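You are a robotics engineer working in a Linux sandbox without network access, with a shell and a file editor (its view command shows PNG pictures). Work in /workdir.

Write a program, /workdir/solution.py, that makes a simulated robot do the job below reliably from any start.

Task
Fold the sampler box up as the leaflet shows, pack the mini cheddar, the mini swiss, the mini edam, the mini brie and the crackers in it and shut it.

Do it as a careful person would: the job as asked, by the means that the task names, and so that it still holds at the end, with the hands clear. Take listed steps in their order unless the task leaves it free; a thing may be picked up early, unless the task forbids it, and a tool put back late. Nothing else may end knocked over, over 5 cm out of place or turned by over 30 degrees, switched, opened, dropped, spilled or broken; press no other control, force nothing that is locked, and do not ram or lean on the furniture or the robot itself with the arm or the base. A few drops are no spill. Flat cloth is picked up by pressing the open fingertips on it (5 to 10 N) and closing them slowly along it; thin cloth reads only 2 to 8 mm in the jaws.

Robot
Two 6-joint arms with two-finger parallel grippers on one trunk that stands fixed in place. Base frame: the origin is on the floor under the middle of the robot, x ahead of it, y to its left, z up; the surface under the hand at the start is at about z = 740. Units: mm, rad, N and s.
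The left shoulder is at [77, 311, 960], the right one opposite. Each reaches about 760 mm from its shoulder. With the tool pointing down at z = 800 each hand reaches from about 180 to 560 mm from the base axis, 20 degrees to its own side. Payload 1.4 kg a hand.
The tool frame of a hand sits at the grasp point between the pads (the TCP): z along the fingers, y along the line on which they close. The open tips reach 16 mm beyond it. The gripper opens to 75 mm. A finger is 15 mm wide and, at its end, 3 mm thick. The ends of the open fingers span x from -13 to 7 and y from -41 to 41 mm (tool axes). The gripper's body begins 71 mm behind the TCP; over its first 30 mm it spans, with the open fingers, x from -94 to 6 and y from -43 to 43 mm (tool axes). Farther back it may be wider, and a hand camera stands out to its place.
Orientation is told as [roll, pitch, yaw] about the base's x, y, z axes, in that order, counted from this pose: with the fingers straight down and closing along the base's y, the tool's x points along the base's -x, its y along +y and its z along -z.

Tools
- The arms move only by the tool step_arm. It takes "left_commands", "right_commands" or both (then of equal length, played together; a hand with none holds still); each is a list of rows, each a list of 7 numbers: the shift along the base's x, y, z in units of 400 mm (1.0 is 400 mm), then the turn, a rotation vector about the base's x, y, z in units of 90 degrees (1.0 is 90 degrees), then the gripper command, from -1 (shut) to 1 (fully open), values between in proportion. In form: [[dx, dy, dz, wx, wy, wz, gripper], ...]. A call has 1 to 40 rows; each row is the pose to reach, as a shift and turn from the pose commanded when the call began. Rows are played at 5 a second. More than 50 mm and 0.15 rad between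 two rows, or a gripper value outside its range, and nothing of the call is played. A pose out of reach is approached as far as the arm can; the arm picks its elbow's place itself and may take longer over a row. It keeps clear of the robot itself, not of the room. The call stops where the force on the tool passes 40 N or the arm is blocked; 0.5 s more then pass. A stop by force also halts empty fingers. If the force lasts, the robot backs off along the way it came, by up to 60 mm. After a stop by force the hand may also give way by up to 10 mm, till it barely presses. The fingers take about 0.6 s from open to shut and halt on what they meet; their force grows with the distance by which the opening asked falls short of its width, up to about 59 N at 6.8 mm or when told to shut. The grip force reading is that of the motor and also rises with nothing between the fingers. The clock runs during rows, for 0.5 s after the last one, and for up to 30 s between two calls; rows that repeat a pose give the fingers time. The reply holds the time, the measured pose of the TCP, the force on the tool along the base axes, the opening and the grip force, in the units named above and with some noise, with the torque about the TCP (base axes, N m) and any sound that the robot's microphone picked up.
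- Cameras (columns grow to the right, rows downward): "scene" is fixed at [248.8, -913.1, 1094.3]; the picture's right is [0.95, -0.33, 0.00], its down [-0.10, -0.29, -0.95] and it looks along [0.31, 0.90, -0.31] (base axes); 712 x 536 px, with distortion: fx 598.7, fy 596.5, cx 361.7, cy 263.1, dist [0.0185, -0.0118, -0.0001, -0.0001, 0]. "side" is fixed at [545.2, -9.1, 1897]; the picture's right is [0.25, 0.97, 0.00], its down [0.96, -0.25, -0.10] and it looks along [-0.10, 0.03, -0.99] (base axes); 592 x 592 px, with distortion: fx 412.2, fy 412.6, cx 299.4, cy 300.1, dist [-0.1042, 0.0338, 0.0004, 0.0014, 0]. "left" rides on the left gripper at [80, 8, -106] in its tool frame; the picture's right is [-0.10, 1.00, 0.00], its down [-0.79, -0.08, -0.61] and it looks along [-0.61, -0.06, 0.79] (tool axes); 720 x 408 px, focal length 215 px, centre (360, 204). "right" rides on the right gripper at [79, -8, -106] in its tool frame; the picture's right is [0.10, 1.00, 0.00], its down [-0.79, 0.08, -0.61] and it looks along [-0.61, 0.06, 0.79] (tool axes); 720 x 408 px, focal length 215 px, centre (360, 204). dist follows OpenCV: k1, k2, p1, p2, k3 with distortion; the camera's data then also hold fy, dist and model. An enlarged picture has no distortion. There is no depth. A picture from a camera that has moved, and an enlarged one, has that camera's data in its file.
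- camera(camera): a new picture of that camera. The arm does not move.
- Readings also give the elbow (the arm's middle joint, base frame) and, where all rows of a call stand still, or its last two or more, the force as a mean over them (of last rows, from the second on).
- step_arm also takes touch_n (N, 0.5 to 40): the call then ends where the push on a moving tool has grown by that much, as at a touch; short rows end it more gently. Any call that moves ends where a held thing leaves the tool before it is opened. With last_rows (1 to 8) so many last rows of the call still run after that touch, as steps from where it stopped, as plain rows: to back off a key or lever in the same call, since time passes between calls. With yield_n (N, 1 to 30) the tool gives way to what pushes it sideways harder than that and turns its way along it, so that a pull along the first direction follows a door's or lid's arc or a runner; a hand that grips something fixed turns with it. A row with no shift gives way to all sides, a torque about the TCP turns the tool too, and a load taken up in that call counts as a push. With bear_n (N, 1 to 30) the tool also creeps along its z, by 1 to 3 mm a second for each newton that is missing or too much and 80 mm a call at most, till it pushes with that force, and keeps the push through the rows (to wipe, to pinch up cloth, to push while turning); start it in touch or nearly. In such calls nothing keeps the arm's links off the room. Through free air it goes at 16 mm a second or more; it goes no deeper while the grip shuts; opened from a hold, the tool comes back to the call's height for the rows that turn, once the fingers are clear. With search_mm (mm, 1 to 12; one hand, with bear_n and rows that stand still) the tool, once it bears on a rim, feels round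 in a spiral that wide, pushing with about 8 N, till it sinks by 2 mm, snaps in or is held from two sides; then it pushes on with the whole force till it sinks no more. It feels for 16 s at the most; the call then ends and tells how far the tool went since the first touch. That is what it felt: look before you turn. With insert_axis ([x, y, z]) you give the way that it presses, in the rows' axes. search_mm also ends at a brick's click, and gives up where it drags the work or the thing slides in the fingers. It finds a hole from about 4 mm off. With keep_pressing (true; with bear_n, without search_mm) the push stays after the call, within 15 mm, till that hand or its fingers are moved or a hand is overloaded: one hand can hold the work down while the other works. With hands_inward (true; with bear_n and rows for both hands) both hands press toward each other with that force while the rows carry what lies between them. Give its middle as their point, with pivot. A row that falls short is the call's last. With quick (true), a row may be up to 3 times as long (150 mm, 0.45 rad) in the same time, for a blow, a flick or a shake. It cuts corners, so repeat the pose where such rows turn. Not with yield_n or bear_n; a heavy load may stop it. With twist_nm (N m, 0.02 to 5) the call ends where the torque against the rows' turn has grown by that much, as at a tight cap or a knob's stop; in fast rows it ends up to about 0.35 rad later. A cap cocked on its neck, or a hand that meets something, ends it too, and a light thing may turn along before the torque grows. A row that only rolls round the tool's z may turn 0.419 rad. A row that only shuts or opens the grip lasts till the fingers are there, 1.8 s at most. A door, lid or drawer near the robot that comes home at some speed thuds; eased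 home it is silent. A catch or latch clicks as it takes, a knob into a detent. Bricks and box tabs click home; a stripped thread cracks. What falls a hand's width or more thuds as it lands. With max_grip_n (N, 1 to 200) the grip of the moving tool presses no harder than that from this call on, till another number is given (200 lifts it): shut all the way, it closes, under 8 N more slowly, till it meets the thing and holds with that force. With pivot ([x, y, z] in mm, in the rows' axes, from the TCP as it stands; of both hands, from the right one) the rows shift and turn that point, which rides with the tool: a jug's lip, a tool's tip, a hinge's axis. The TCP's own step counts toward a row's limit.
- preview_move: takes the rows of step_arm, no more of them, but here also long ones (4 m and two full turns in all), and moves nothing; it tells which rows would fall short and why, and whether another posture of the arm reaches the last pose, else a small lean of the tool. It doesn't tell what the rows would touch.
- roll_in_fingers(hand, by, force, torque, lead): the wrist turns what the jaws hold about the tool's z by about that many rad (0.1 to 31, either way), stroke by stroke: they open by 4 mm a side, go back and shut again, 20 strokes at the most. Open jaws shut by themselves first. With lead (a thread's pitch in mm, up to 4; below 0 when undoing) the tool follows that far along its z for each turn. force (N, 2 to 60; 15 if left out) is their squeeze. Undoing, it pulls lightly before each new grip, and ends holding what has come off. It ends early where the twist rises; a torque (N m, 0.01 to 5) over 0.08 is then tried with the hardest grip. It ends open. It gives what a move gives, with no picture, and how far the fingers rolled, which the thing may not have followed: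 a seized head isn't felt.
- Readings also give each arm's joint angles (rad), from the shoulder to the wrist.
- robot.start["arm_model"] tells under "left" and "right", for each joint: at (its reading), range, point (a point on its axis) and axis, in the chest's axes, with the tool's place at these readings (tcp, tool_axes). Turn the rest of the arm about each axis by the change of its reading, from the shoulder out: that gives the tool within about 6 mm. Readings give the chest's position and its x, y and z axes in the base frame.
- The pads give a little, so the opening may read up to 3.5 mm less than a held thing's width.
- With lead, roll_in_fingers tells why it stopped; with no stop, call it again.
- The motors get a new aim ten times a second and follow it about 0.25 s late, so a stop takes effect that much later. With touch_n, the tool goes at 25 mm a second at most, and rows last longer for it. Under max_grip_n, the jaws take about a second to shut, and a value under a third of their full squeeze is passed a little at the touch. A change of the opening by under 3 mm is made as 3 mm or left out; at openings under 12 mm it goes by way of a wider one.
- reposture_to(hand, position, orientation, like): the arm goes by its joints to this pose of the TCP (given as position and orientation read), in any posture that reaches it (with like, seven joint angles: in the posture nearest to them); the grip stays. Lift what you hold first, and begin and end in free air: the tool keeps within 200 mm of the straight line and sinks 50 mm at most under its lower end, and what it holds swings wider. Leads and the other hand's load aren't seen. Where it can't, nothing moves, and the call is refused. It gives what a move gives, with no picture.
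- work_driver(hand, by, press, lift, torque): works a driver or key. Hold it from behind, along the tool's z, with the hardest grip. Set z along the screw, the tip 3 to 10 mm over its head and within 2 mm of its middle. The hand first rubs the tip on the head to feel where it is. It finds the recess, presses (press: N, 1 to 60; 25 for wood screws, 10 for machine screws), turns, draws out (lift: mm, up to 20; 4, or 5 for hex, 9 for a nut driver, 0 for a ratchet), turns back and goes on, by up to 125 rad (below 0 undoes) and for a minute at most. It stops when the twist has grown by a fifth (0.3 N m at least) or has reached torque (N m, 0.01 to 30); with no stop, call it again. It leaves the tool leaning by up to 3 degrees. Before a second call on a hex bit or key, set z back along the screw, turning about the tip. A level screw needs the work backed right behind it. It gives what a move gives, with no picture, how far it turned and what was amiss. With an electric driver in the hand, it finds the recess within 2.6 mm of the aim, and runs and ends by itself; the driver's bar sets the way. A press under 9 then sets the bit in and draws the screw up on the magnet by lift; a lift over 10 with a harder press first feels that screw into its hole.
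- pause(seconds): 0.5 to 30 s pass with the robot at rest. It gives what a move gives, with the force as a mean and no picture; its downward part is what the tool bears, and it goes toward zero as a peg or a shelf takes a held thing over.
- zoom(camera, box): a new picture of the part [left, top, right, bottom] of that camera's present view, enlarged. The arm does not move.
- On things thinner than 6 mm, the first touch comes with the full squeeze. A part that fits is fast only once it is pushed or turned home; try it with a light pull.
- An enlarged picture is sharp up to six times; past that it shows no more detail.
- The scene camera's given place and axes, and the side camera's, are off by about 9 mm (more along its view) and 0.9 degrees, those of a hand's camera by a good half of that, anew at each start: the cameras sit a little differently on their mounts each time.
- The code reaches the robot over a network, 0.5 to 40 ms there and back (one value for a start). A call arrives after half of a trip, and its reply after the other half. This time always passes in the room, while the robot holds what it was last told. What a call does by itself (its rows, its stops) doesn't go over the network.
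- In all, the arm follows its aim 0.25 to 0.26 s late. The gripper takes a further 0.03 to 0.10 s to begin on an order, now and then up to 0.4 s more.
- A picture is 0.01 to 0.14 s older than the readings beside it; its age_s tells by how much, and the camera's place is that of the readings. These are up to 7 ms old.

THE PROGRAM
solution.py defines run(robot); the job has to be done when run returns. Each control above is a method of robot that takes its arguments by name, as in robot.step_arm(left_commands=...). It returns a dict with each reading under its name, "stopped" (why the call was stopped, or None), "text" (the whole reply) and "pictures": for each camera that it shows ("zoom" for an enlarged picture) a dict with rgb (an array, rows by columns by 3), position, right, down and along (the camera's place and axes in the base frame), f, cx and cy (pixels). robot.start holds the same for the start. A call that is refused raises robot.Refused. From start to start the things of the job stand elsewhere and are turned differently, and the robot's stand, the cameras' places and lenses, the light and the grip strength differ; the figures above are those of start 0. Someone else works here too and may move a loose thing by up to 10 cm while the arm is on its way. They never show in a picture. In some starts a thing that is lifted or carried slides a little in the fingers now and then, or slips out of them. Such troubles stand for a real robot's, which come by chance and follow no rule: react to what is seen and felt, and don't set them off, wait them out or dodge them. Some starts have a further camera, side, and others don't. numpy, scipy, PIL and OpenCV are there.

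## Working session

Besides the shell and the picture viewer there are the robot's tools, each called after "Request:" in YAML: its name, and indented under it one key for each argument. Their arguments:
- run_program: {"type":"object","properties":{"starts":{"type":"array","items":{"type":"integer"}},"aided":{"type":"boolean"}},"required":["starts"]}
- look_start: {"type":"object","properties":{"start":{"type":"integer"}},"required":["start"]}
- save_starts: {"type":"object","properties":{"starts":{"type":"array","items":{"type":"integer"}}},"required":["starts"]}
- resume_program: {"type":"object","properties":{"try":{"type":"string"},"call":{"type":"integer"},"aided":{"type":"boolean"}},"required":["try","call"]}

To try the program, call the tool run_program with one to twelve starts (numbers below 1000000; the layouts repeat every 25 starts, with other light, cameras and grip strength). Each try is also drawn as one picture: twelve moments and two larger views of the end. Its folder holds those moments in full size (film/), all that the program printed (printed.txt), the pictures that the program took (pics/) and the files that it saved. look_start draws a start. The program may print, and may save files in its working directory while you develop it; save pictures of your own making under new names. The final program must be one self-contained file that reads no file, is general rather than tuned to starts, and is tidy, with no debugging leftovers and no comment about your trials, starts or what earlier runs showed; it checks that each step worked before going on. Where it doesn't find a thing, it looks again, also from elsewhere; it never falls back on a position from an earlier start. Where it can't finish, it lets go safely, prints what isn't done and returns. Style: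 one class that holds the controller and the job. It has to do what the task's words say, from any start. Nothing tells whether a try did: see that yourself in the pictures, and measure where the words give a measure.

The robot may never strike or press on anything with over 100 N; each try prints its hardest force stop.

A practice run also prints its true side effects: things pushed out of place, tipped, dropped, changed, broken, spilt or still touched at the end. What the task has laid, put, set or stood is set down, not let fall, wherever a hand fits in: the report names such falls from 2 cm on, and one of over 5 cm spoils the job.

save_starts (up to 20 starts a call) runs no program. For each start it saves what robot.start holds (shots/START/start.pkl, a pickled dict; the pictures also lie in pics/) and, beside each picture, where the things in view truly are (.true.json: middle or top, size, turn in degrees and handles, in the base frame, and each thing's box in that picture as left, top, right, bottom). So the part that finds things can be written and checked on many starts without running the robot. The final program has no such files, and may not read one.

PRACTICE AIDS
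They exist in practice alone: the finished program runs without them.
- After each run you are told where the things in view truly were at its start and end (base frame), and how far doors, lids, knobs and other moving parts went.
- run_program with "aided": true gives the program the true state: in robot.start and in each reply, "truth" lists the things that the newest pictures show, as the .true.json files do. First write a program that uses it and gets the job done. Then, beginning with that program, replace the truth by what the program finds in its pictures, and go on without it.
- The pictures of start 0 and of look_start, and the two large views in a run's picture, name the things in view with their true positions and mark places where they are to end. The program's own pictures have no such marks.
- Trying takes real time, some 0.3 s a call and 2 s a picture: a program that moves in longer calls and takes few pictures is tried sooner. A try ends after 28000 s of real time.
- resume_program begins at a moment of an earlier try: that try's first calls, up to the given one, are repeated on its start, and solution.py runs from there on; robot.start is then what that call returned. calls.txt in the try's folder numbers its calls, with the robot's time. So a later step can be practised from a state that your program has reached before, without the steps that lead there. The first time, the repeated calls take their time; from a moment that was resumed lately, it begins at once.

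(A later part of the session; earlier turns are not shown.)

```bash
cd /workdir; cat src/strokes.py
```

```text
from planner import *

# Panels that begin flat on the table: their length, and the stretch of their crease where the fingers fit.
FLAT_FOLDS = {"side": (53.3, (-80, 80)), "wing": (45.0, (220, 312)), "flap": (44.5, (-65, 65)), "inner": (51.3, (-22, 22))}
CREASE_MOMENT = 265.0
LIFT_TOP = 48.0
CREASED = 105.0
# Rolling the front wall: its angle, the inner wall's angle to it, the finger's reach along that, the push inward and down.
# At the end the tabs scrape along the floor, so the fingers go down to them.
ROLLING = [(0, 0, 30, 0, 0), (48, 76, 30, 3, 2), (60, 82, 30, 3, 2), (72, 80, 30, 4, 1), (82, 75, 31, 5, 1), (90, 72, 33, 6, 1),
           (90, 85, 35, 4, 3), (90, 100, 37, 2, 5), (90, 112, 38, 2, 5), (90, 125, 40, 2, 6), (90, 137, 44, 3, 7), (90, 147, 49, 3, 7),
           (90, 155, 53, 3, 5), (90, 164, 51, 3, 0), (90, 172, 49, 3, -2)]
FLIPS, PITCHES = spread((1, -1)), (-15, 0, 15, 30)
GRIPS = {(flip, pitch): 0.015 * abs(pitch) for flip in FLIPS for pitch in (-30, -15, 0, 15, 28, 38, 47)}


class Strokes(Planner):
    # ---- strokes on the box

    def crease(self, name, along=0.0):
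        """A point on a crease, the way out along the unfolded panel and the way that the panel folds."""
        panel = PANELS[name]
        R, t = self.frames()[panel.parent]
        return t + apply(R, panel.point + np.abs(panel.axis) * along), R @ panel.out, R[:, 2]

    def edge_key(self, name, edge, angles, R, gap, touch, force, depth, clear=0.0, step=6.0, slope=0.0):
        """The finger, reaching depth past a point on a panel's edge, pushes on its outer face."""
        axes, origin = self.frames(**angles)[name]
        normal, radial = axes[..., 2], axes @ PANELS[name].out
        across, corner = np.cross(radial, normal), origin + apply(axes, edge - UP * CARD / 2)
        down = apply(turn(across * rad(-slope)), unit(R[..., 2] - across * dot(R[..., 2], across)))
        by_tip = dot(down, normal) > 0
        down, facing = np.where(by_tip, -radial, down), np.where(by_tip, normal, np.cross(down, across))
        slant = np.maximum(np.arccos(np.clip(dot(facing, normal), -1, 1)) - rad(25), 0)
        return key(corner + depth * down - clear * facing, R, gap, force * (normal - np.tan(slant) * radial), step, touch, angles)

    def pin_options(self, h, panel, spots, blocks, force=24.0):
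        """The open fingers hold a panel down on the table."""
        def family(spot, heading, pitch):
            R, point = hand_axes(AHEAD, pitch=pitch, skew=heading), self.spot(panel, spot[:, :1], spot[:, 1:], 2.5)
            on = key(point, R, 65, touch=(low_corner(pitch), 0))
            return [raised(on, 65), raised(on, 6), raised(on, -1, step=4), key(point, R, 65, -force * UP, touch=(low_corner(pitch), 0))]

        spots = {spot: cost for spot, cost in spots.items() if self.spot(panel, *spot)[0] > self.table[0][0] + 40}
        choices = {"spot": spots, "heading": spread(range(0, 360, 24)), "pitch": spread(PITCHES, 0.008)}
        flat = [name for name, (axes, _) in self.frames().items() if name in ("base", "lid", "back", "front", "top") and axes[2, 2] > 0.99]
        return self.options(h, family, choices, flat, blocks=self.obstacles() + blocks, keep=200, need=7)

    def pinned(self, strokes, panel, spots, cost=None):
        """The best stroke of either hand, with the other hand holding a panel down."""
        plans = []
        for h in HANDS:
            options = strokes(h)
            plans.append(self.best_pair(options, options and self.pin_options(OTHER[h], panel, spots, self.swept(options[0].keys)), cost))
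        return best_plan(plans)

    def lift_options(self, h, name):
        """One fingertip holds the card down by a crease, the other nips the panel's edge and lifts it, twice."""
        length, stretch = FLAT_FOLDS[name.strip("+-")]
        (_, out, up), inside, wide = self.crease(name), 12.0, length + 22

        def reach(angle):
            outward, upward = inside + length * cos(angle) + 0.5 * sin(angle), length * sin(angle) - 0.5 * cos(angle) - 2.5
            return outward * out + upward * up, np.degrees(np.arctan2(upward, outward))

        def family(along, flip, pitch):
            inner = self.crease(name, along)[0] - inside * out + 2.5 * up

            def pose(angle, lift, force, outer_force, gap=None, since=0, **more):
                span, slope = reach(angle)
                R = hand_axes(out, reach(since)[1] - reach(0)[1] - slope + 2 * (outer_force > 0), pitch, flip)
                return key(inner + lift * up, R, gap or norm(span), -(force + outer_force) * up, touch=(low_corner(pitch), -flip),
                           angles={name: angle}, couple=np.cross(span, -outer_force * up), **more)

            def nip(since, angles):
                return ([pose(0, 0, 22, 5, wide), pose(0, 0, 22, 5, opening=0)]
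                        + [pose(a, 0, 28, -ramp(a, since, since + 15) * CREASE_MOMENT / length, since=since, opening=0) for a in angles]
                        + [pose(angles[-1] / 2, 0, 15, 0, since=since, opening=0), pose(angles[-1] / 2, 0, 4, 0, wide, since)])

            return ([pose(0, 65, 0, 0, wide), pose(0, 6, 0, 0, wide, step=10), pose(0, -2, 0, 0, wide, step=3)]
                    + nip(0, (1.5, 3, 5, 7, 9, 12, 15, 18, 22)) + nip(6, np.r_[8, 10, 13, 17, np.linspace(22, LIFT_TOP, 5)])
                    + [pose(LIFT_TOP / 2, 65, 0, 0, wide, 6, step=18)])

        def cost(along):
            """The inner finger needs the table under it, and the outer one must not catch on the table's edge."""
            hinge, edge = self.crease(name, along)[0][0], self.table[0][0]
            caught = hinge + (length + 18) * out[0] < edge < hinge + length * out[0] + 6
            return 0.001 * abs(along) + 2.5 * caught + 5 * (hinge - inside * out[0] < edge + 8)

        choices = {"along": {along: cost(along) for along in np.linspace(*stretch, 5)}, "flip": FLIPS, "pitch": spread(PITCHES, 0.03)}
        return self.options(h, family, choices, (name, PANELS[name].parent, "front"))

    def plan_lift(self, name):
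        return self.plan_alone(lambda h: self.lift_options(h, name))

    def fold_options(self, h, name, top):
        """A pad under a lifted edge pushes the panel over to top degrees and eases it back."""
        length, stretch = FLAT_FOLDS[name.strip("+-")]
        panel, start, out = PANELS[name], self.angles[name], self.outward(name)

        def need(angle):
            """The force that the crease takes, and more where a side's ears meet the floor."""
            return 5.2 * ramp(angle, start, max(start + 12, 2.2 * start - 25)) + (name in SIDES) * (0.8 * (angle > 60) + 0.45 * max(angle - 131, 0))

        def family(along, flip, skew, lean, pitch):
            edge = panel.point + np.abs(panel.axis) * along + length * panel.out
            depth = np.clip((length * sin(start) - 2) / cos(lean), 4, 10)

            def pose(angle, force, **more):
                R = hand_axes(out, lean + (np.clip(lean, 0, 12) - lean) * ramp(angle, 60, 130), pitch, flip, skew)
                return self.edge_key(name, edge, {name: angle}, R, 75 - 33 * ramp(angle, 45, 90), (low_corner(pitch), flip), force,
                                     depth + (10 - depth) * ramp(angle + lean, 75, 100), **more)

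            near = raised(pose(start, 0, clear=9), 9 * sin(lean), out * (2 + depth * sin(np.maximum(lean, 0))), 10)
            away = raised(pose(rest_angle(top) + 4, 0, clear=3), 12, step=8)
            angles = np.maximum.accumulate([start + 6, start + 14, 40, 55, 70, *np.linspace(90, top, 6)])
            return ([raised(near, 65), near, pose(start, 0, step=4)] + [pose(angle, need(angle)) for angle in angles]
                    + [pose(0.85 * top, 2, step=10), pose(0.7 * top, 0.5, step=10), away, raised(away, 40)])

        choices = {"along": spread(np.linspace(*stretch, 5), 0.001), "flip": FLIPS, "skew": spread((-15, 0, 15), 0.06),
                   "lean": spread((-5, 5, 15, 28), 0.03, 28), "pitch": spread(PITCHES, 0.012)}
        return self.options(h, family, choices, (name,))

    def plan_fold(self, name, top):
        panel = PANELS[name]
        middle, along = ACROSS * 251 * (panel.parent == "lid"), np.abs(panel.axis)
        spots = {tuple((middle + a * panel.out + b * along)[:2]): 0.002 * (10 - a) for a in (-55, -20, 10) for b in (-70, -35, 0, 35, 70)}
        return self.pinned(lambda h: self.fold_options(h, name, top), panel.parent, spots,
                           lambda stroke, pin: ((stroke.pick["along"] - along[:2] @ pin.pick["spot"]) / 90) ** 2)

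    def ear_options(self, h, name, top):
        """One finger sweeps an ear inward; the other, outside the wall, pinches it on to top degrees."""
        side = PANELS[name].parent
        sx, sy, out = PANELS[side].out[0], PANELS[name].out[1], self.outward(side)
        rest, first = self.angles[side], self.angles[name]

        def family(lean, pitch, flip, skew):
            R = hand_axes(out, lean, pitch, flip, skew)
            corner = np.where(dot(R[..., 0], self.outward(name)) < 0, 5, np.minimum(0.4 * pitch - 18, -5))

            def pose(angle, wall, clear, force=0.0, step=6.0):
                angles = {name: angle, side: wall}
                point = self.spot(name, sx * (120 + 9 * ramp(angle, 10, 80)), sy * (148 - 16 * ramp(angle, 25, 95)), -CARD / 2 - clear, **angles)
                return key(point, R, 20 + 38 * ramp(angle, 0, 90), force * self.frames(**angles)[name][0][:, 2], step, (corner, -flip), angles)

            def pinch(angle, gap, **more):
                angles = {name: angle, side: 90 - lean}
                point = self.spot(side, sx * 129, sy * (98.2 - 34 * abs(cos(angle))), -CARD / 2, **angles)
                return key(point, R, gap, touch=(corner, flip), angles=angles, **more)

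            near, away = pose(first, rest, 24, step=9), raised(pinch(120, 75), 0, 20 * out)
            sweep = np.maximum((first / 2 + 5, 15, 30, 45, 60, 80, 100, 120), first)
            return ([raised(near, 50), near, pose(first, rest, 9)]
                    + [pose(angle, min(rest + 3, 88), np.interp(angle, [0, 90, 120], [9, 4, 0]), 1.2, 7) for angle in sweep]
                    + [pinch(125, 36), pinch(top, 2 * CARD + 34 * sin(top), opening=0), pinch(120, 40), away, raised(away, 50)])

        choices = {"lean": spread((-10, 0, 10, 20), 0.02, 15), "pitch": spread(PITCHES, 0.015), "flip": FLIPS, "skew": spread((-15, 0, 15), 0.04)}
        return self.options(h, family, choices, (name, side), leeway=9)

    def plan_ear(self, name, top):
        spots = {(x, PANELS[name].out[1] * y): 0.4 * ((y - 120) / 90) ** 2 for x in (-50, 0, 50) for y in (-20, 20, 60, 115)}
        return self.pinned(lambda h: self.ear_options(h, name, top), "base", spots)

    def raise_options(self, h):
        """The back of the shut fingers, under the inner wall's lifted edge, pushes the front wall up."""
        out, start = self.outward("front"), self.angles
        depth = np.clip(self.spot("inner", 0, -212.6, -CARD / 2)[2] - TABLE - 5, 3, 10)

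        def family(along, flip, lean, pitch):
            def pose(front, bend, force, clear=0, step=10):
                angles = {"front": max(front, start["front"]), "top": start["top"] + bend, "inner": start["inner"] + bend}
                return self.edge_key("inner", vec(along, -214, 0), angles, hand_axes(out, lean, pitch, flip), 0, (low_corner(pitch), -flip),
                                     force, depth + (21 - depth) * ramp(front, 5, 40), clear + 3, step, slope=-17)

            near, away = pose(0, 0, 0, clear=9), pose(32, 5, 0, clear=14)
            return ([raised(near, 65), near, pose(0, 0, 0, step=4)]
                    + [pose(front, min(front / 2, 7), 3 * ramp(front, 0, 10), step=8) for front in (5, 12, 25, 40, 60, 82)]
                    + [pose(55, 7, 0), away, raised(away, 45, 30 * out)])

        choices = {"along": spread((-50, -15, 15, 50), 0.004), "flip": FLIPS, "lean": spread((28, 35), 0.03, 35), "pitch": spread(PITCHES, 0.02)}
        return self.options(h, family, choices, pressed=ROLLED)

    def crease_options(self, h):
        """The pads clamp the inner wall together with the narrow top, so that the top's own crease has to give."""
        out, start = self.outward("front"), self.angles
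        first = 90 - sum(start[name] for name in ROLLED)

        def family(along, flip, pitch):
            def pose(front, lean, gap, back=0.0, force=0.0, **more):
                R, angles = hand_axes(out, lean, pitch, flip), {"front": front, "top": 90 - lean - front, "inner": 0}
                axes, origin = self.frames(front=front)["front"]
                return key(origin + apply(axes, vec(along, -154.7, 0)) + back * (cos(lean) * UP + sin(lean) * out), R, gap, -force * axes[:, 2],
                           touch=(low_corner(pitch) / 2, 0), angles=angles, couple=force * 50 * np.cross(out, UP), **more)

            front, rest = start["front"], 90 - 28 - rest_angle(CREASED)
            bends = [pose(front + u * (20 - front), first + u * (70 - CREASED - first), CARD, force=6 * (u > 0), opening=0) for u in np.linspace(0, 1, 6)]
            return ([pose(front, first, 44, 90), pose(front, first, 44, 25, step=12), pose(front, first, 24), *bends, pose(28, rest, CARD, opening=0),
                     pose(28, rest, 40, 6), pose(28, rest, 40, 85, step=15)])

        choices = {"along": spread((-40, -15, 15, 40), 0.002), "flip": FLIPS, "pitch": spread((-15, 0, 15), 0.04)}
        return self.options(h, family, choices, pressed=ROLLED)

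    def astride_key(self, along, flip, pitch, height, gap=3 * CARD, force=0.0, **more):
        return key(self.spot("base", along, -98.3, height), hand_axes(self.outward("front"), 0, pitch, flip), gap, -force * UP,
                   touch=(low_corner(pitch), 0), angles=dict.fromkeys(ROLLED, 90), **more)

    def roll_options(self, h):
        """One fingertip leads the inner wall, and rolls it over the ears once the other has stood the front wall up; both pinch it home."""
        out, start = self.outward("front"), self.angles

        def family(along, flip, lean, pitch):
            def pose(front, over, reach, inward=0.0, down=0.0, clear=0.0, **more):
                front, over = max(front, start["front"]), max(over, start["top"] + start["inner"])
                angles = {"front": front, "top": min(0.7 * over, 80), "inner": over - min(0.7 * over, 80)}
                point = self.spot("inner", along, -161.3 - reach, -CARD / 2 - clear - 3 * max(cos(front + over - 60), 0), **angles)
                span = self.spot("front", along, -143, -CARD / 2 - clear, **angles) - point
                tilt = np.clip(np.degrees(np.arctan2(-span[..., 2:], dot(span, out))), 0, lean)
                gap = np.maximum(dot(span, out) / cos(tilt), -span[..., 2:] / np.maximum(sin(tilt), 0.01))
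                return key(point, hand_axes(out, tilt, pitch, flip), np.minimum(gap, 72), -inward * out - down * UP,
                           touch=(low_corner(pitch), -flip), angles=angles, **more)

            near, astride = pose(0, 0, 30, clear=12, step=10), partial(self.astride_key, along, flip, pitch)
            return ([raised(near, 50, 30 * out), near] + [pose(*row) for row in ROLLING]
                    + [astride(height, force=force, opening=0) for height, force in ((8, 0), (5, 12), (8, 0))]
                    + [astride(10, 36), astride(80, 36, step=15)])

        choices = {"along": spread((-50, -25, 0, 25, 50), 0.002), "flip": FLIPS, "lean": spread((35, 40, 45), 0.05, 45), "pitch": spread(PITCHES, 0.02)}
        return self.options(h, family, choices, ("base",), (*ROLLED, *EARS[:2]))

    def seat_options(self, h):
        """The pads, shut lightly on the rolled wall, slide down it and drag its tabs into their slots."""
        def family(along, flip, pitch):
            astride = partial(self.astride_key, along, flip, pitch)
            return ([astride(110, 36), astride(65, 36, step=15), astride(22, 36, step=10)]
                    + [astride(height, force=force, opening=0) for height, force in ((22, 0), (6, 27), (8, 0))]
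                    + [astride(10, 36), astride(80, 36, step=15)])

        choices = {"along": spread((-45, 0, 45), 0.003), "flip": FLIPS, "pitch": spread(PITCHES, 0.02)}
        return self.options(h, family, choices, ("base",), (*ROLLED, *EARS[:2]))

    def press_options(self, h):
        """The fingertips, set across the rolled wall's top, press its tabs home."""
        def family(along, flip, skew):
            point, R = self.spot("base", along, -95.0, 56), hand_axes(self.outward("side+"), flip=flip, skew=skew)
            on = key(point, R, 20, step=4)
            return [raised(on, 55), raised(on, 8), *(key(point, R, 20, -force * UP) for force in (4, 11, 18, 25, 31)), on, raised(on, 55)]

        choices = {"along": spread((-40, 0, 40), 0.003), "flip": FLIPS, "skew": spread((-12, 0, 12), 0.03)}
        return self.options(h, family, choices, pressed=(*ROLLED, *EARS[:2]))

    def plan_alone(self, strokes):
        return best_alone(stroke for h in HANDS for stroke in strokes(h))

    def plan_front(self, strokes):
        spots = {(x, y): 0.004 * y for x in (-55, -25, 0, 25, 55) for y in (20, 40, 60)}
        return self.pinned(strokes, "base", spots, lambda stroke, pin: 0.5 * ((stroke.pick["along"] - pin.pick["spot"][0]) / 60) ** 2)

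    def prop_options(self, h, wing):
        """A light grip on a wing bends the back wall up, with the lid; the wing turns between the pads."""
        out, hinge = self.outward(wing), frame_at(self.place)[0][:, 0]

        def family(flip, pitch, along):
            def pose(back, gap=3, **more):
                angles = {"back": back, "lid": min(back / 2, 8)}
                R = turn(hinge * rad(pitch * back / 60)) @ hand_axes(out, 90 - self.angles[wing], 0, flip)
                return key(self.spot(wing, PANELS[wing].out[0] * 117, along, **angles) + R[..., 2] * 4, R, gap, angles=angles, step=14, **more)

            first = max(self.angles["back"], 0)
            near, rest = pose(first, 36), pose(12, 36)
            return ([raised(near, 80), raised(near, 35), near] + [pose(max(back, first), opening=0) for back in (0, 10, 25, 42, 60, 35, 12)]
                    + [rest, raised(rest, 50)])

        return self.options(h, family, {"flip": FLIPS, "pitch": spread((0, 15, 30), 0.005), "along": spread((240, 270, 300), 0.002, 300)}, pressed=WINGS)

    def plan_prop(self):
        spots = {(x, y): -0.002 * y for x in (-50, 0, 50) for y in (-55, -30, 0)}
        return self.pinned(lambda h: [stroke for wing in WINGS for stroke in self.prop_options(h, wing)], "base", spots)

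    def swing_options(self, h, top, release):
        """A pad under the lid's end swings the back wall upright and the lid on to top degrees."""
        out, back, lid = self.outward("back"), self.angles["back"], self.angles["lid"]
        upright, top = min(lid + 12, max(top, lid)), max(top, lid)

        def family(along, flip, skew, lean, pitch):
            R = hand_axes(out, lean, pitch, flip, skew)

            def pose(back, lid, clear=0.0):
                return self.edge_key("lid", vec(along, 349, 0), {"back": back, "lid": lid}, R, 75, (low_corner(pitch), flip), 0,
                                     15 + 10 * ramp(back, 15, 40), clear, 14)

            near, away = pose(back, lid, 15), pose(34, rest_angle(top) - 3, 25)
            return ([raised(near, 50, 40 * out), near] + [pose(back + u * (91 - back), lid + u * (upright - lid)) for u in np.linspace(0, 1, 6)]
                    + [pose(91, angle) for angle in np.linspace(upright, top, 7)[1:]]
                    + release * [pose(70, (top + rest_angle(top)) / 2), away, raised(away, 30, 20 * out)])

        choices = {"along": spread((-62, -30, 0, 30, 62), 0.002), "flip": FLIPS, "skew": spread((-20, 0, 20), 0.02),
                   "lean": spread((35, 45, 55), 0.01, 45), "pitch": spread((-20, 0, 20, 40), 0.01)}
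        return self.options(h, family, choices, ("lid", "flap"))

    def plan_swing(self):
        spots = {(x, y): -0.002 * y for x in (-50, 0, 50) for y in (-70, -50)}
        return self.pinned(lambda h: self.swing_options(h, 13, True), "base", spots)

    def tuck_options(self, h, start):
        """One fingertip takes over the half-shut lid; the other folds the flap in and holds it till the front wall does."""
        out, rest = self.outward("front"), self.angles["flap"]

        def family(along, flip, pitch, slant):
            def on_lid(lid, flap, behind, slant, gap=75, clear=0.0, push=0.0, step=6.0):
                angles = {"back": 90, "lid": lid, "flap": flap}
                return key(self.spot("lid", along, 347.5 - behind, -CARD / 2 - clear, **angles), hand_axes(out, slant + lid - 90, pitch, flip),
                           gap, push, step, (low_corner(pitch), -flip), angles)

            def on_flap(lid, flap, reach, force, clear):
                angles = {"back": 90, "lid": lid, "flap": flap}
                gap = np.minimum((reach * sin(flap) + CARD / 2 + clear) / sin(slant), 75)
                return key(self.spot("flap", along, 347.5 + reach, -CARD / 2, **angles), hand_axes(out, slant + lid - 90, pitch, flip), gap,
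                           force * self.frames(**angles)["flap"][0][:, 2], 5, (low_corner(pitch), flip), angles)

            near, home = on_lid(start, rest, 20, 60, clear=12), on_lid(91, 90, 40, 2)
            return [raised(near, 45, 15 * out), near, on_lid(62, rest, 20, 56, step=4),
                    on_lid(63, rest, 20, 22), on_flap(63, rest, 31, 0, 0), on_flap(64, (rest + 106) / 2, 30, 2, 2), on_flap(66, 106, 30, 3, 3),
                    on_flap(73, 106, 30, 3, 2), on_lid(81, 101, 54, 22, 55, push=-2 * (out + UP)), on_lid(86, 95, 54, 6, 59, push=-3 * UP),
                    on_lid(87, 93, 44, 3, push=-3 * UP), on_lid(91, 90, 40, 2, push=-7 * UP), home, raised(home, 55)]

        choices = {"along": spread((-50, -25, 0, 25, 50), 0.003), "flip": FLIPS, "slant": spread((36, 45), 0.02, 36),
                   "pitch": spread((-30, *PITCHES), 0.01)}
        return self.options(h, family, choices, ("lid", "flap"), ROLLED)

    def brace_options(self, h, wall, along, start=90, lid=60):
        """The shut fingers stand against the front or back wall, once they have pushed it upright."""
        out = self.outward(wall)

        def family(tilt, spin, skew):
            def pose(angle, clear=0.0, push=0.0, step=4):
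                angles = {"back": angle, "lid": lid}
                point = self.spot(wall, along, PANELS[wall].out[1] * 143, -CARD / 2 - 3, **angles) + clear * out
                return key(point, hand_axes(out, tilt, skew=skew) @ turn(UP * rad(spin)), 0, push, step, angles=angles)

            near, away = pose(start, 22 - start / 11, step=12), pose(90, 14, step=12)
            rise = [pose(start + u * (90 - start), push=-u * (start < 90) * (5 * out + 3 * UP)) for u in np.linspace(0, 1, 4)]
            return [raised(near, 55, 35 * out), near, *rise, away, raised(away, 55, 35 * out)]

        choices = {"tilt": spread((28, 38, 48, 58), 0.01, 38), "spin": spread(range(0, 360, 45)), "skew": spread((-25, 0, 25), 0.01)}
        return self.options(h, family, choices, (wall, "lid"), (*SIDES, *EARS, "top", "inner"))

    def plan_shut(self):
        """A lid that has been bent before would come down on the back ears; then the back wall is pushed upright, not the lid."""
        rear, back, lid = "right" if self.outward("back")[1] < 0 else "left", self.angles["back"], self.angles["lid"]
        closers = self.swing_options(rear, 58, False) if lid < 20 else self.brace_options(rear, "back", 0, back, lid)
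        takeover = self.best_pair(self.tuck_options(OTHER[rear], 58 if lid < 20 else lid), closers, during=slice(3), held=-1 if lid < 20 else -3)
        if not takeover.strokes:
            return takeover
        tuck, closer = takeover.strokes
        pairs = [self.best_pair([stroke], self.brace_options(OTHER[stroke.hand], wall, stroke.pick.get("along", 0)), held=-3)
                 for stroke, wall in ((closer, "front"), (tuck, "back"))]
        return changed(min(takeover, *pairs, key=lambda pair: pair.score), strokes=[*pairs[0].strokes, *pairs[1].strokes])

    def shift_options(self, h, wall, places):
        """The fingers take an upright wall and slide the box through places."""
        panel, thickness = PANELS[wall], 9 if wall == "front" else CARD

        def family(along, flip, pitch):
            def astride(place, gap, **more):
                there = self.supposing(place=place)
                R, t = there.frames()[wall]
                point = t + apply(R, panel.point + np.abs(panel.axis) * along + 33 * panel.out + UP * (thickness - CARD) / 2)
                return key(point, hand_axes(there.outward(wall), 90 - self.angles[wall], pitch, flip), gap, **more)

            first, last = astride(places[0], 40, step=12), astride(places[-1], 40)
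            return ([raised(first, 60), raised(first, 30), first] + [astride(place, thickness, opening=0, step=10) for place in places]
                    + [last, raised(last, 60)])

        choices = {"along": spread((-40, 0, 40), 0.005, 0 if wall == "front" else 40), "flip": FLIPS, "pitch": spread(PITCHES, 0.01)}
        return self.options(h, family, choices, pressed=PANELS)

    def standing_walls(self):
        return ["front"] if self.latched else [side for side in SIDES if self.angles[side] > 65]

    def plan_shift(self, places):
        return best_alone(stroke for h in HANDS for wall in self.standing_walls() for stroke in self.shift_options(h, wall, places))

    def supposing(self, **fields):
        """A copy of the present knowledge with something changed, to plan with."""
        other = copy(self)
        vars(other).update(fields)
        return other

    # ---- strokes on the goods

    def grasp_options(self, h, name, places, grips=GRIPS, packed=False, keep=40):
        """The open hand comes down on an item at one of the places; in the box it has less room to spare."""
        item, (floor, height, spare, margin) = ITEMS[name], (CARD, 85, 8, -3) if packed else (0, 60, 24, 1)

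        def family(place, grip):
            (axes, origin), flip, pitch = frame_at(place), grip[:, :1], grip[:, 1:]
            R, corner = hand_axes(axes[..., 1], 0, pitch, flip), low_corner(pitch)
            point = origin + axes[..., 0] * item.grip + UP * (floor + 5) + R[..., 0] * (corner + 2) + R[..., 2] * LEVEL * 7 / cos(pitch)
            down = key(point, R, item.width + spare, step=10, touch=(corner, 0))
            return [raised(down, height), raised(down, 28, step=14), down]

        return self.options(h, family, {"place": places, "grip": grips}, ("base",), blocks=self.obstacles(name, margin), keep=keep)

    def graspable(self, h, name, places, grips=GRIPS):
        return {tuple(o.pick["place"]) for o in self.grasp_options(h, name, places, grips, keep=1000) if o.margin > 1}

    def plan_move(self, name, places, packed=False):
        """The best grasp and set-down, by either hand, that bring an item to one of the places ({place: cost})."""
        plans = []
        for h in HANDS:
            picks = {tuple(o.pick["grip"]): o for o in self.grasp_options(h, name, {tuple(self.items[name]): 0})}
            for put in self.grasp_options(h, name, places, {grip: o.cost - merit(min(o.margin, 1)) for grip, o in picks.items()}, packed):
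                pick = picks[tuple(put.pick["grip"])]
                plans.append(plan_of([pick, put], min(pick.margin, put.margin), pick.cost + places[tuple(put.pick["place"])]))
        return best_plan(plans)

    def fetch_options(self, h, name, goals):
        """The fingertips on an item's top slide it to one of the goals ({place: cost})."""
        axes, origin = frame_at(self.items[name])
        top = origin + axes[:, 0] * ITEMS[name].grip + UP * ITEM_HEIGHT
        inward = unit((self.arms[h].points[0] - top) * LEVEL)

        def family(goal, tilt, spin):
            R, way = hand_axes(inward, tilt) @ turn(UP * rad(spin)), frame_at(goal)[1] - origin
            near, last = key(top + 10 * UP, R, 0, step=12), key(top + way, R, 0)
            slide = [key(top + way * u, R, 0, 2 * (u > 0) * unit(way) - 4 * UP, 9) for u in np.linspace(0, 1, 4)]
            return [raised(near, 45, 15 * inward), near, key(top, R, 0, step=4), *slide, last, raised(last, 50)]

        choices = {"goal": goals, "tilt": spread((0, 12, 25, 35, 45, 55, 62, 69), 0.02, 12), "spin": spread(range(0, 360, 45))}
        return self.options(h, family, choices, blocks=self.obstacles(name))
```

```bash
cd /workdir; cat src/sight.py src/rig.py
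```

```text
from strokes import *


class Sight(Strokes):
    # ---- calibration

    def survey(self):
        """Find the blank, and from it the joints' offsets and the cameras' true places."""
        for _ in range(4):
            self.find_blank()
            before = self.sight_blank(self.fixed[-1])
            sightings = []
            for h in HANDS:
                for q in self.survey_postures(h):
                    with suppress(Setback):
                        self.travel(h, q, 75.0, 2)
                        sightings.append((h, self.joints(h) - self.arms[h].offset, self.sight_blank(h, close=False)))
                self.stand_by(h)
            after = self.sight_blank(self.fixed[-1])
            origin = frame_at(self.place)[1]
            if before and after and norm((origin - before.t) @ before.R - (origin - after.t) @ after.R) < 2.5:
                if self.calibrate_arms([sighting for sighting in sightings if sighting[2]]):
                    break
        else:
            raise Setback("the cameras could not be calibrated")
        for name in self.fixed:
            fit = self.sight_blank(name)
            if fit:
                self.mounts[name] = (fit.R, fit.t)
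        self.find_furniture()

    def find_blank(self):
        for h in HANDS:
            self.play({h: (self.commands_for(h, self.joint_line(h, self.joints(h), self.parked(h))), 75.0)}, 1)
        self.place, match = locate_blank([self.look(name) for name in self.fixed])
        if match < 0.5:
            self.place, match = locate_blank([self.look(name) for name in self.cameras])
        for name in self.cameras:
            self.gains[name] = self.gains.get(name, 1.0) * colour_gains(*self.look(name), self.place)
        self.find_furniture()

    def find_furniture(self):
        names = self.fixed if len(self.fixed) > 1 else self.cameras
        self.table, leaflet = locate_furniture([self.view(name) for name in names], self.place)
        self.furniture = [] if leaflet is None else [leaflet_block(leaflet)]

    def survey_postures(self, h, count=7, n=3000):
        """Varied postures from which the hand's camera sees much of the blank."""
        axes, origin = frame_at(self.place)
        side, draw = np.sign(self.arms[h].points[0][1]), partial(self.chance.uniform, size=(n, 1))
        p = vec(draw(260, 500), side * draw(-40, 260), TABLE + draw(80, 170))
        R = turn(vec(draw(-0.5, 0.5), draw(-0.5, 0.5), 0)) @ turn(draw(-3, 3) * UP) @ DOWN
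        q, room = inverse(self.arms[h], p, R)
        eye = p + R @ self.mounts[h][1]
        x, y, z = np.moveaxis((origin + FLAT_POINTS[::6] @ axes.T - eye[:, None]) @ (R @ self.mounts[h][0]), -1, 0)
        seen = ((abs(x) < 1.55 * z) & (y > -0.85 * z) & (y < np.where(abs(x) < 0.8 * z, -0.05, 0.85) * z)).mean(1)
        options = q[(room > 0.15) & (eye[:, 2] > TABLE + 130) & (seen > 0.45)]
        options = options[self.transit_room(h, options, 75.0) > 40]
        chosen = [options.mean(0)]
        for _ in range(count):
            chosen.append(options[norm((options[:, None] - np.array(chosen)) * [1.5, 1, 1, 1.3, 1.5, 0.6]).min(1).argmax()])
        return sorted(chosen[1:], key=lambda q: q[5])

    def sight_blank(self, name, close=True):
        """Where a camera must be for the flat blank to lie at its supposed place."""
        axes, origin = frame_at(self.place)
        picture, pose = self.look(name, origin + FLAT_POINTS @ axes.T if close else None, 30)
        seen, _ = locate_blank([(picture, pose)], near=self.place)
        fit = fit_camera_to_blank(picture, pose, seen)
        if fit:
            spin = axes @ frame_at(seen)[0].T
            both = np.kron(np.eye(2), spin)
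            return changed(fit, R=spin @ fit.R, t=spin @ (fit.t - frame_at(seen)[1]) + origin, information=both @ fit.information @ both.T)

    def calibrate_arms(self, sightings):
        """Fit the blank's place, the joints' offsets, the stands and the cameras' mounts; odd sightings are left out."""
        origin = frame_at(self.place)[1]
        scatter = np.diag([0.4 ** 2] * 3 + [rad(0.15) ** 2] * 3)
        scales = np.r_[40, 40, rad(4), np.tile(np.r_[rad([0.7, 1.3, 1.0, 2, 1.5, 2.5]), 3, 3, 3, rad([0.35] * 3), 7, 3, 3, rad([0.2, 0.4])], 2)]

        def unpack(x, h):
            own, foot = x[3 + 17 * HANDS.index(h):][:17], self.arms[h].points[0]
            lean = turn(vec(own[15], own[16] + STAND_LEAN, 0))
            return (changed(self.arms[h], offset=own[:6], stand=(lean, foot + own[12:15] - lean @ foot)),
                    (turn(own[9:12]) @ self.mounts[h][0], self.mounts[h][1] + own[6:9]))

        def misfit(scaled):
            x, out = scaled * scales, [scaled]
            spin, models = turn(UP * x[2]), {h: unpack(x, h) for h in HANDS}
            for (h, q, fit), root in zip(sightings, roots):
                arm, (R, t) = models[h]
                p, tool = forward(arm, q + arm.offset)[:2]
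                seen = spin @ (fit.t - origin) + origin + x[:3] * LEVEL
                out.append(root @ np.r_[p + tool @ t - seen, turn_of(tool @ R @ (spin @ fit.R).T)])
            return np.concatenate(out)

        while all(sum(sighting[0] == h for sighting in sightings) >= 4 for h in HANDS):
            roots = [np.linalg.cholesky(np.linalg.inv(scatter + 4 * np.linalg.inv(fit.information))).T for _, _, fit in sightings]
            result = least_squares(misfit, np.zeros(len(scales)), loss="soft_l1", f_scale=2.0)
            self.errors = errors = norm(result.fun[len(scales):].reshape(-1, 6))
            if errors.max() < 7:
                x = result.x * scales
                self.place = self.place + x[:3]
                for h in HANDS:
                    self.arms[h], self.mounts[h] = unpack(x, h)
                    self.stands[h] = self.arms[h].stand
                return True
            del sightings[errors.argmax()]
        return False

    # ---- watching

    def view(self, name, points=None):
        picture, pose = self.look(name, points)
        return changed(study(picture, pose, norm(pose[1] - frame_at(self.place)[1])), loose=name in HANDS)

    def view_of_goods(self, name, weight=1.0, points=None):
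        view, balls = self.view(name, points), [arm_balls(self.arms[h], self.joints(h)) for h in HANDS]
        hidden = hidden_by(view, [np.concatenate(part) for part in zip(*balls)], self.furniture)
        return SimpleNamespace(picture=view.picture, pose=view.pose, goods=item_evidence(view, self.frames(), hidden), weight=weight)

    def box_corners(self, margin=25.0):
        points = np.vstack([t + np.c_[PANELS[name].outline, np.zeros(len(PANELS[name].outline))] @ R.T for name, (R, t) in self.frames().items()])
        return np.vstack([points + margin * shift for shift in (AHEAD, -AHEAD, ACROSS, -ACROSS, UP)])

    def is_shut(self):
        return min(self.angles["back"], self.angles["lid"], self.angles["flap"] + 12) > 84

    def observe(self):
        """Stand by and see where the box and the goods are, and how far each crease is folded."""
        self.stand_by()
        self.find_box()
        if not self.is_shut():
            self.find_goods()

    def find_box(self):
        for _ in range(3):
            guess, views = self.place, [self.view(name, self.box_corners()) for name in self.cameras]
            self.place, self.angles = meaning(track_box(views, state_of(guess, self.angles)))
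            if norm(self.place - guess) < 20:
                break
        rolled = self.angles["top"] + self.angles["inner"] > 165
        self.latched = self.angles["front"] > 80 and (self.latched or self.clicked or rolled)
        if self.latched:
            self.angles.update(dict.fromkeys(("front", *EARS[:2]), 90.0), top=80.0, inner=100.0)
            self.angles.update({side: np.clip(self.angles[side], 86, 90) for side in SIDES})

    def outlooks(self):
        """More and more views of the table: first from where the cameras are, then from a hand that goes looking."""
        tray = self.spot("base", *np.array(list(product((-120, 120), (-120, 120), (0, 50)))).T[..., None])
        yield [self.view_of_goods(name, 1.0, points) for name in self.fixed for points in (None, tray)[:1 + bool(self.packed)]]
        yield [self.view_of_goods(h, 0.4) for h in HANDS]
        for h, bearing in product(HANDS, (-25, 50)):
            foot = self.arms[h].points[0]
            heading = bearing * np.sign(foot[1])
            point = foot * LEVEL + 370 * turn(UP * rad(heading))[:, 0] + (TABLE + 215) * UP
            self.travel(h, inverse(self.arms[h], point, hand_axes(ACROSS, pitch=20, skew=heading))[0], 75.0, 1)
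            yield [self.view_of_goods(name, 0.7) for name in (h, *self.fixed)]

    def find_goods(self):
        """An item that is hidden stays where it was last seen, and a packed one goes with the box unless it is clearly seen elsewhere."""
        self.items.update({name: placed_on(self.place, spot) for name, spot in self.packed.items()})
        views = []
        for more in self.outlooks():
            views += more
            found = locate_items(views, self.items, self.table)
            if all(score > 0.8 or name in self.packed for name, (_, score) in found.items()):
                break
        for name, (place, score) in found.items():
            if score > (1.2 if name in self.packed else 0 if name in self.items else 0.5):
                self.note(name, place)
            elif name not in self.packed:
                self.items.pop(name, None)
        self.stand_by()

    def note(self, name, place):
        self.items[name], spot = place, seen_from(self.place, place)
        self.packed.pop(name, None)
        if self.latched and np.abs(spot[:2]).max() < 88:
            self.packed[name] = spot

    def confirm(self, h, tip, item=None):
        """See with a hand's own camera that its work is in place, and correct the arm's model by the little that it seems off."""
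        if item:
            old = self.items[item]
            place, score = fit_item([self.view_of_goods(h)], item, old)
            turns, pivot = len(ITEMS[item].turns), frame_at(old)[1]
            shift, spin = (place - old) * LEVEL, UP * wrapped(turns * (place[2] - old[2])) / turns
            if score < 0.3 or norm(shift) > 14 or norm(spin) > rad(12):
                raise Moved(f"the {item} has moved")
        else:
            pivot, (shift, spin, match) = tip, fit_to_box(self.view(h), state_of(self.place, self.angles), tip, self.chance)
            if match < 0.15 or norm(shift) > 10:
                raise Moved("the box has moved")
            shift, spin = shift / 2, spin / 2
        back, (R, t) = turn(-spin), self.arms[h].stand
        self.arms[h].stand = (back @ R, back @ (t - shift - pivot) + pivot)
from vision import *


class Rig:
    def __init__(self, robot):
        self.robot, self.reply = robot, robot.start
        chest, models = np.array(robot.start["chest position"]), robot.start["arm_model"]
        self.nominal, self.arms = ({h: arm_from(models[h], chest) for h in HANDS} for _ in range(2))
        self.command = {h: self.read_joints(h) for h in HANDS}
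        self.opening = {h: self.gap(h) for h in HANDS}
        self.pushes, self.trim, self.leads = ({h: np.zeros(6) for h in HANDS} for _ in range(3))
        self.bands, self.adrift = dict.fromkeys(HANDS, BAND), set()
        self.stands = {h: self.arms[h].stand for h in HANDS}
        self.cameras, self.mounts, self.gains = robot.start["pictures"], {}, {}
        for name, picture in self.cameras.items():
            R, t = camera_of(picture)
            p, tool = self.read_pose(name) if name in HANDS else (np.zeros(3), np.eye(3))
            self.mounts[name] = (tool.T @ R, tool.T @ (t - p))
        self.fixed = [name for name in self.cameras if name not in HANDS]
        self.place, self.angles = None, dict.fromkeys(CREASES, 0.0)
        self.table, self.furniture, self.items, self.packed = None, [], {}, {}
        self.carrying, self.working, self.latched, self.clicked = None, HANDS[0], False, False
        self.tried, self.shunned, self.chance = {}, [], np.random.default_rng(0)

    # ---- readings

    def read_pose(self, h):
        return np.array(self.reply[h + "_position"]), Rotation.from_euler("xyz", self.reply[h + "_orientation"]).as_matrix() @ DOWN

    def read_joints(self, h):
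        """The read joint angles, refined by the read tool pose."""
        (p, R), q = self.read_pose(h), np.array(self.reply[h + "_joint angles"])[JOINTS]
        here, axes_here, points, axes = forward(self.nominal[h], q)
        J = np.vstack([np.cross(axes, here - points).T, 130 * axes.T])
        return q + np.linalg.solve(J.T @ J + 150 ** 2 * np.eye(6), J.T @ np.r_[p - here, 130 * turn_of(R @ axes_here.T)])

    def joints(self, h):
        """The true joint angles: the read ones with their offsets, flex and play."""
        q = self.read_joints(h)
        lag = self.command[h] - q
        load = GAIN * (lag - np.clip(lag, -1.5 * BAND, 1.5 * BAND))
        return q + self.arms[h].offset + FLEX_PER_NM * (gravity_torque(self.arms[h], q) - load) - PLAY * np.tanh(2 * lag / BAND)

    def pose(self, h):
        return forward(self.arms[h], self.joints(h))[:2]

    def gap(self, h):
        return self.reply[h + "_finger_gap"]

    def miss(self, h, k):
        p, R = self.pose(h)
        return p + R @ k.offset - k.tip

    def camera_pose(self, name):
        (p, tool), (R, t) = self.pose(name) if name in HANDS else (np.zeros(3), np.eye(3)), self.mounts[name]
        return tool @ R, p + tool @ t

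    def look(self, name, points=None, margin=12):
        """A picture and its camera's pose; with points, an enlarged one that frames them."""
        pose = self.camera_pose(name)
        if points is None:
            picture = self.call("camera", camera=name)["pictures"][name]
        else:
            size = np.array(self.cameras[name]["rgb"].shape[1::-1], float)
            uv = project(self.cameras[name], pose, np.asarray(points))
            low, high = np.clip(uv.min(0) - margin, 0, size), np.clip(uv.max(0) + margin, 0, size)
            half = size * np.clip(((high - low) / size).max(), 1 / 6, 1) / 2
            centre = np.clip((low + high) / 2, half, size - half)
            picture = self.call("zoom", camera=name, box=[int(v) for v in np.r_[centre - half, centre + half]])["pictures"]["zoom"]
        return {**picture, "rgb": (picture["rgb"] * self.gains.get(name, 1.0)).astype(np.float32)}, pose

    # ---- control

    def call(self, name, **arguments):
        try:
            reply = getattr(self.robot, name)(**arguments)
        except self.robot.Refused as refusal:
            raise Setback(str(refusal)) from refusal
        if "left_position" in reply:
            self.reply = reply
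        self.clicked |= bool(re.search("heard.*click", reply["text"]))
        return reply

    def anchor(self, h, q):
        """After a stop the robot's commanded pose is known only roughly; this sets it afresh, to a posture."""
        p, R = forward(self.nominal[h], q)[:2]
        self.call("reposture_to", hand=h, position=p.tolist(), orientation=Rotation.from_matrix(R @ DOWN).as_euler("xyz").tolist(),
                  like=np.insert(q, 2, 0).tolist())
        self.command[h] = q
        self.adrift.discard(h)

    def commands_for(self, h, path, pushes=None):
        """Joint commands that lead the true joints along path against friction and give the pushes."""
        arm, here = self.arms[h], self.joints(h)
        weight = gravity_torque(arm, path)
        leads = []
        for q in path:
            moving = np.abs(q - here) > rad(0.08)
            self.leads[h] = np.where(moving, np.sign(q - here), 0.7 * self.leads[h])
            here = np.where(moving, q, here)
            leads.append(self.leads[h])
        commands = (path - arm.offset - FLEX_PER_NM * weight + self.trim[h]
                    + np.array(leads) * (self.bands[h] + BAND_PER_NM * np.abs(weight) + PLAY)
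                    + (0 if pushes is None else push_offsets(arm, path, pushes)))
        commands[:-1] += HURRY * np.diff(path, axis=0)
        return np.clip(commands, arm.range[:, 0] + 0.01, arm.range[:, 1] - 0.01)

    def learn(self, h, before, most=7.0, unloaded=False):
        """Take from the last move what the joints need beyond their friction, up to a force of most (N)."""
        arm, q = self.arms[h], self.read_joints(h)
        band = self.bands[h] + BAND_PER_NM * np.abs(gravity_torque(arm, q))
        stretch = 1 + GAIN * FLEX_PER_NM
        drive = self.command[h] - q - (push_offsets(arm, q, self.pushes[h]) + self.trim[h]) / stretch
        way = np.sign(self.leads[h]) * ((q - before) * self.leads[h] > rad(0.15))
        surplus = np.where(way != 0, drive - way * band, drive - np.clip(drive, -band, band))
        if unloaded:
            self.bands[h] = np.clip(self.bands[h] + 0.15 * way * surplus, 0.5 * BAND, 2 * BAND)
        p, _, points, axes = forward(arm, q)
        limit = most * norm(np.cross(axes, p - points)) / 1000 / GAIN + rad(0.5)
        self.trim[h] = np.clip(self.trim[h] + 0.75 * stretch * surplus, -limit, limit)

    def play(self, plans, hold=0, **options):
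        """Play {hand: (joint commands, openings)} in step, with hold more rows at the end."""
        count = max(len(q) for q, _ in plans.values())
        todo = {h: np.c_[q, np.broadcast_to(gaps, len(q))][np.minimum(np.arange(count + hold), len(q) - 1)]
                for h, (q, gaps) in plans.items()}
        for _ in range(30):
            todo, arguments = self.split_rows(todo), {}
            for h, rows in todo.items():
                (p0, R0), (p, R) = (forward(self.nominal[h], q)[:2] for q in (self.command[h], rows[:40, :6]))
                arguments[h + "_commands"] = np.c_[(p - p0) / 400, running_turns(R @ R0.T) / (np.pi / 2),
                                                   np.clip(rows[:40, 6] / 37.5 - 1, -1, 1)].tolist()
            if "short" in self.call("preview_move", **arguments)["text"]:
                raise Setback("the arm has no room for its move")
            stopped, played = self.call("step_arm", **arguments, **options)["stopped"], len(p)
            if stopped:
                played = min(int(re.search(r"row (\d+)|$", stopped).group(1) or played), played) - 1
            for h, rows in todo.items():
                self.command[h], self.opening[h] = rows[max(played - 1, 0), :6], rows[max(played - 1, 0), 6]
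                todo[h] = rows[played:]
            if stopped:
                # A stop cancels the lead of both hands. Card that slips from the fingers, or holds them up, is no reason to give up.
                wanted, self.command, self.adrift = self.command, {h: self.read_joints(h) for h in HANDS}, set(HANDS)
                blocked = "blocked" in stopped and played == len(p) - 1 and any(self.pushes[h].any() for h in todo)
                if self.carrying or not (blocked or "left the tool" in stopped):
                    self.pushes, self.trim = ({h: np.zeros(6) for h in HANDS} for _ in range(2))
                    raise Setback(stopped)
                for h in set(HANDS) - set(todo):
                    if self.pushes[h].any():
                        self.play({h: (wanted[h][None], self.opening[h])}, 1)
                for h in todo if blocked else ():
                    todo[h], self.pushes[h] = todo[h][1:], np.zeros(6)
            if not any(map(len, todo.values())):
                return
        raise Setback("the arm keeps stopping")

    def split_rows(self, todo):
        table = {h: np.vstack([np.r_[self.command[h], self.opening[h]], rows]) for h, rows in todo.items()}
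        parts = 1
        for h, rows in table.items():
            p, R = forward(self.arms[h], rows[:, :6])[:2]
            turns = norm(turn_of(R[1:] @ R[:-1].transpose(0, 2, 1)))
            parts = np.maximum(parts, np.ceil(np.maximum(norm(np.diff(p, axis=0)) / 45, turns / 0.14)))
        times = np.concatenate([i + np.arange(1, n + 1) / n for i, n in enumerate(parts)])
        return {h: np.array([np.interp(times, np.arange(len(rows)), c) for c in rows.T]).T for h, rows in table.items()}

    def joint_line(self, h, start, goal):
        p, R = forward(self.arms[h], np.linspace(start, goal, 9))[:2]
        span = max(norm(np.diff(p, axis=0)).max() / 32, norm(turn_of(R[1:] @ R[:-1].transpose(0, 2, 1))).max() / 0.125)
        return np.linspace(start, goal, int(8 * span) + 2)[1:]

    def path_for(self, h, keys):
        """Joint angles, pushes and openings that lead from the present pose through the keys."""
        (p, R), gap, push = self.pose(h), self.opening[h], self.pushes[h]
        rows = []
        for k in keys:
            start, spin = p + R @ k.offset, turn_of(k.R @ R.T)
            count = int(max(1, norm(k.tip - start) / k.step, norm(spin) / 0.1, norm((k.push - push)[:3]) / 7) + 0.7)
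            for u in np.arange(1, count + 1) / count:
                axes = turn(spin * u) @ R
                rows.append((start + (k.tip - start) * u - axes @ k.offset, axes, gap + (k.opening - gap) * u, push + (k.push - push) * u))
            p, R, gap, push = k.tip - k.R @ k.offset, k.R, k.opening, k.push
        p, R, gaps, pushes = map(np.array, zip(*rows))
        return inverse(self.arms[h], p, R)[0], pushes, gaps

    def follow(self, strokes, hold=0, every=0, unloaded=False, most=7.0, patience=0, **options):
        """Lead hands through their keys; with every, correct the lead after each so many rows and wait for a late hand."""
        paths = {h: self.path_for(h, keys) for h, keys in strokes.items()}
        count = max(len(path[0]) for path in paths.values())
        for rows in np.array_split(np.arange(count), -(-count // every) if every else 1):
            for _ in range(1 + patience):
                plans, aims, before = {}, {}, {h: self.read_joints(h) for h in paths}
                for h, path in paths.items():
                    q, pushes, gaps = (part[np.minimum(rows, len(part) - 1)] for part in path)
                    plans[h], self.pushes[h] = (self.commands_for(h, q, pushes), gaps), pushes[-1]
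                    aims[h] = forward(self.arms[h], q[-1])[0]
                self.play(plans, hold * (rows[-1] == count - 1), **options)
                for h in paths if every else ():
                    self.learn(h, before[h], most, unloaded)
                misses = np.array([self.pose(h)[0] - aims[h] for h in paths])
                # A hand that is held up would strike the table when it comes free.
                if norm(misses).max() < 4.5 or misses[:, 2].max() > 12:
                    break
                rows = rows[-1:]
            if patience and (norm(misses).max() > 20 or misses[:, 2].max() > 12):
                raise Setback("the hand is held off its way")

    def settle(self, h, k, tolerance=1.0, tries=4, unloaded=True, most=7.0):
        """Take out what friction has left of the way to a key."""
        for _ in range(tries):
            if norm(self.miss(h, k)) < tolerance:
                break
            self.follow({h: [k]}, 1, 8, unloaded, most)
```

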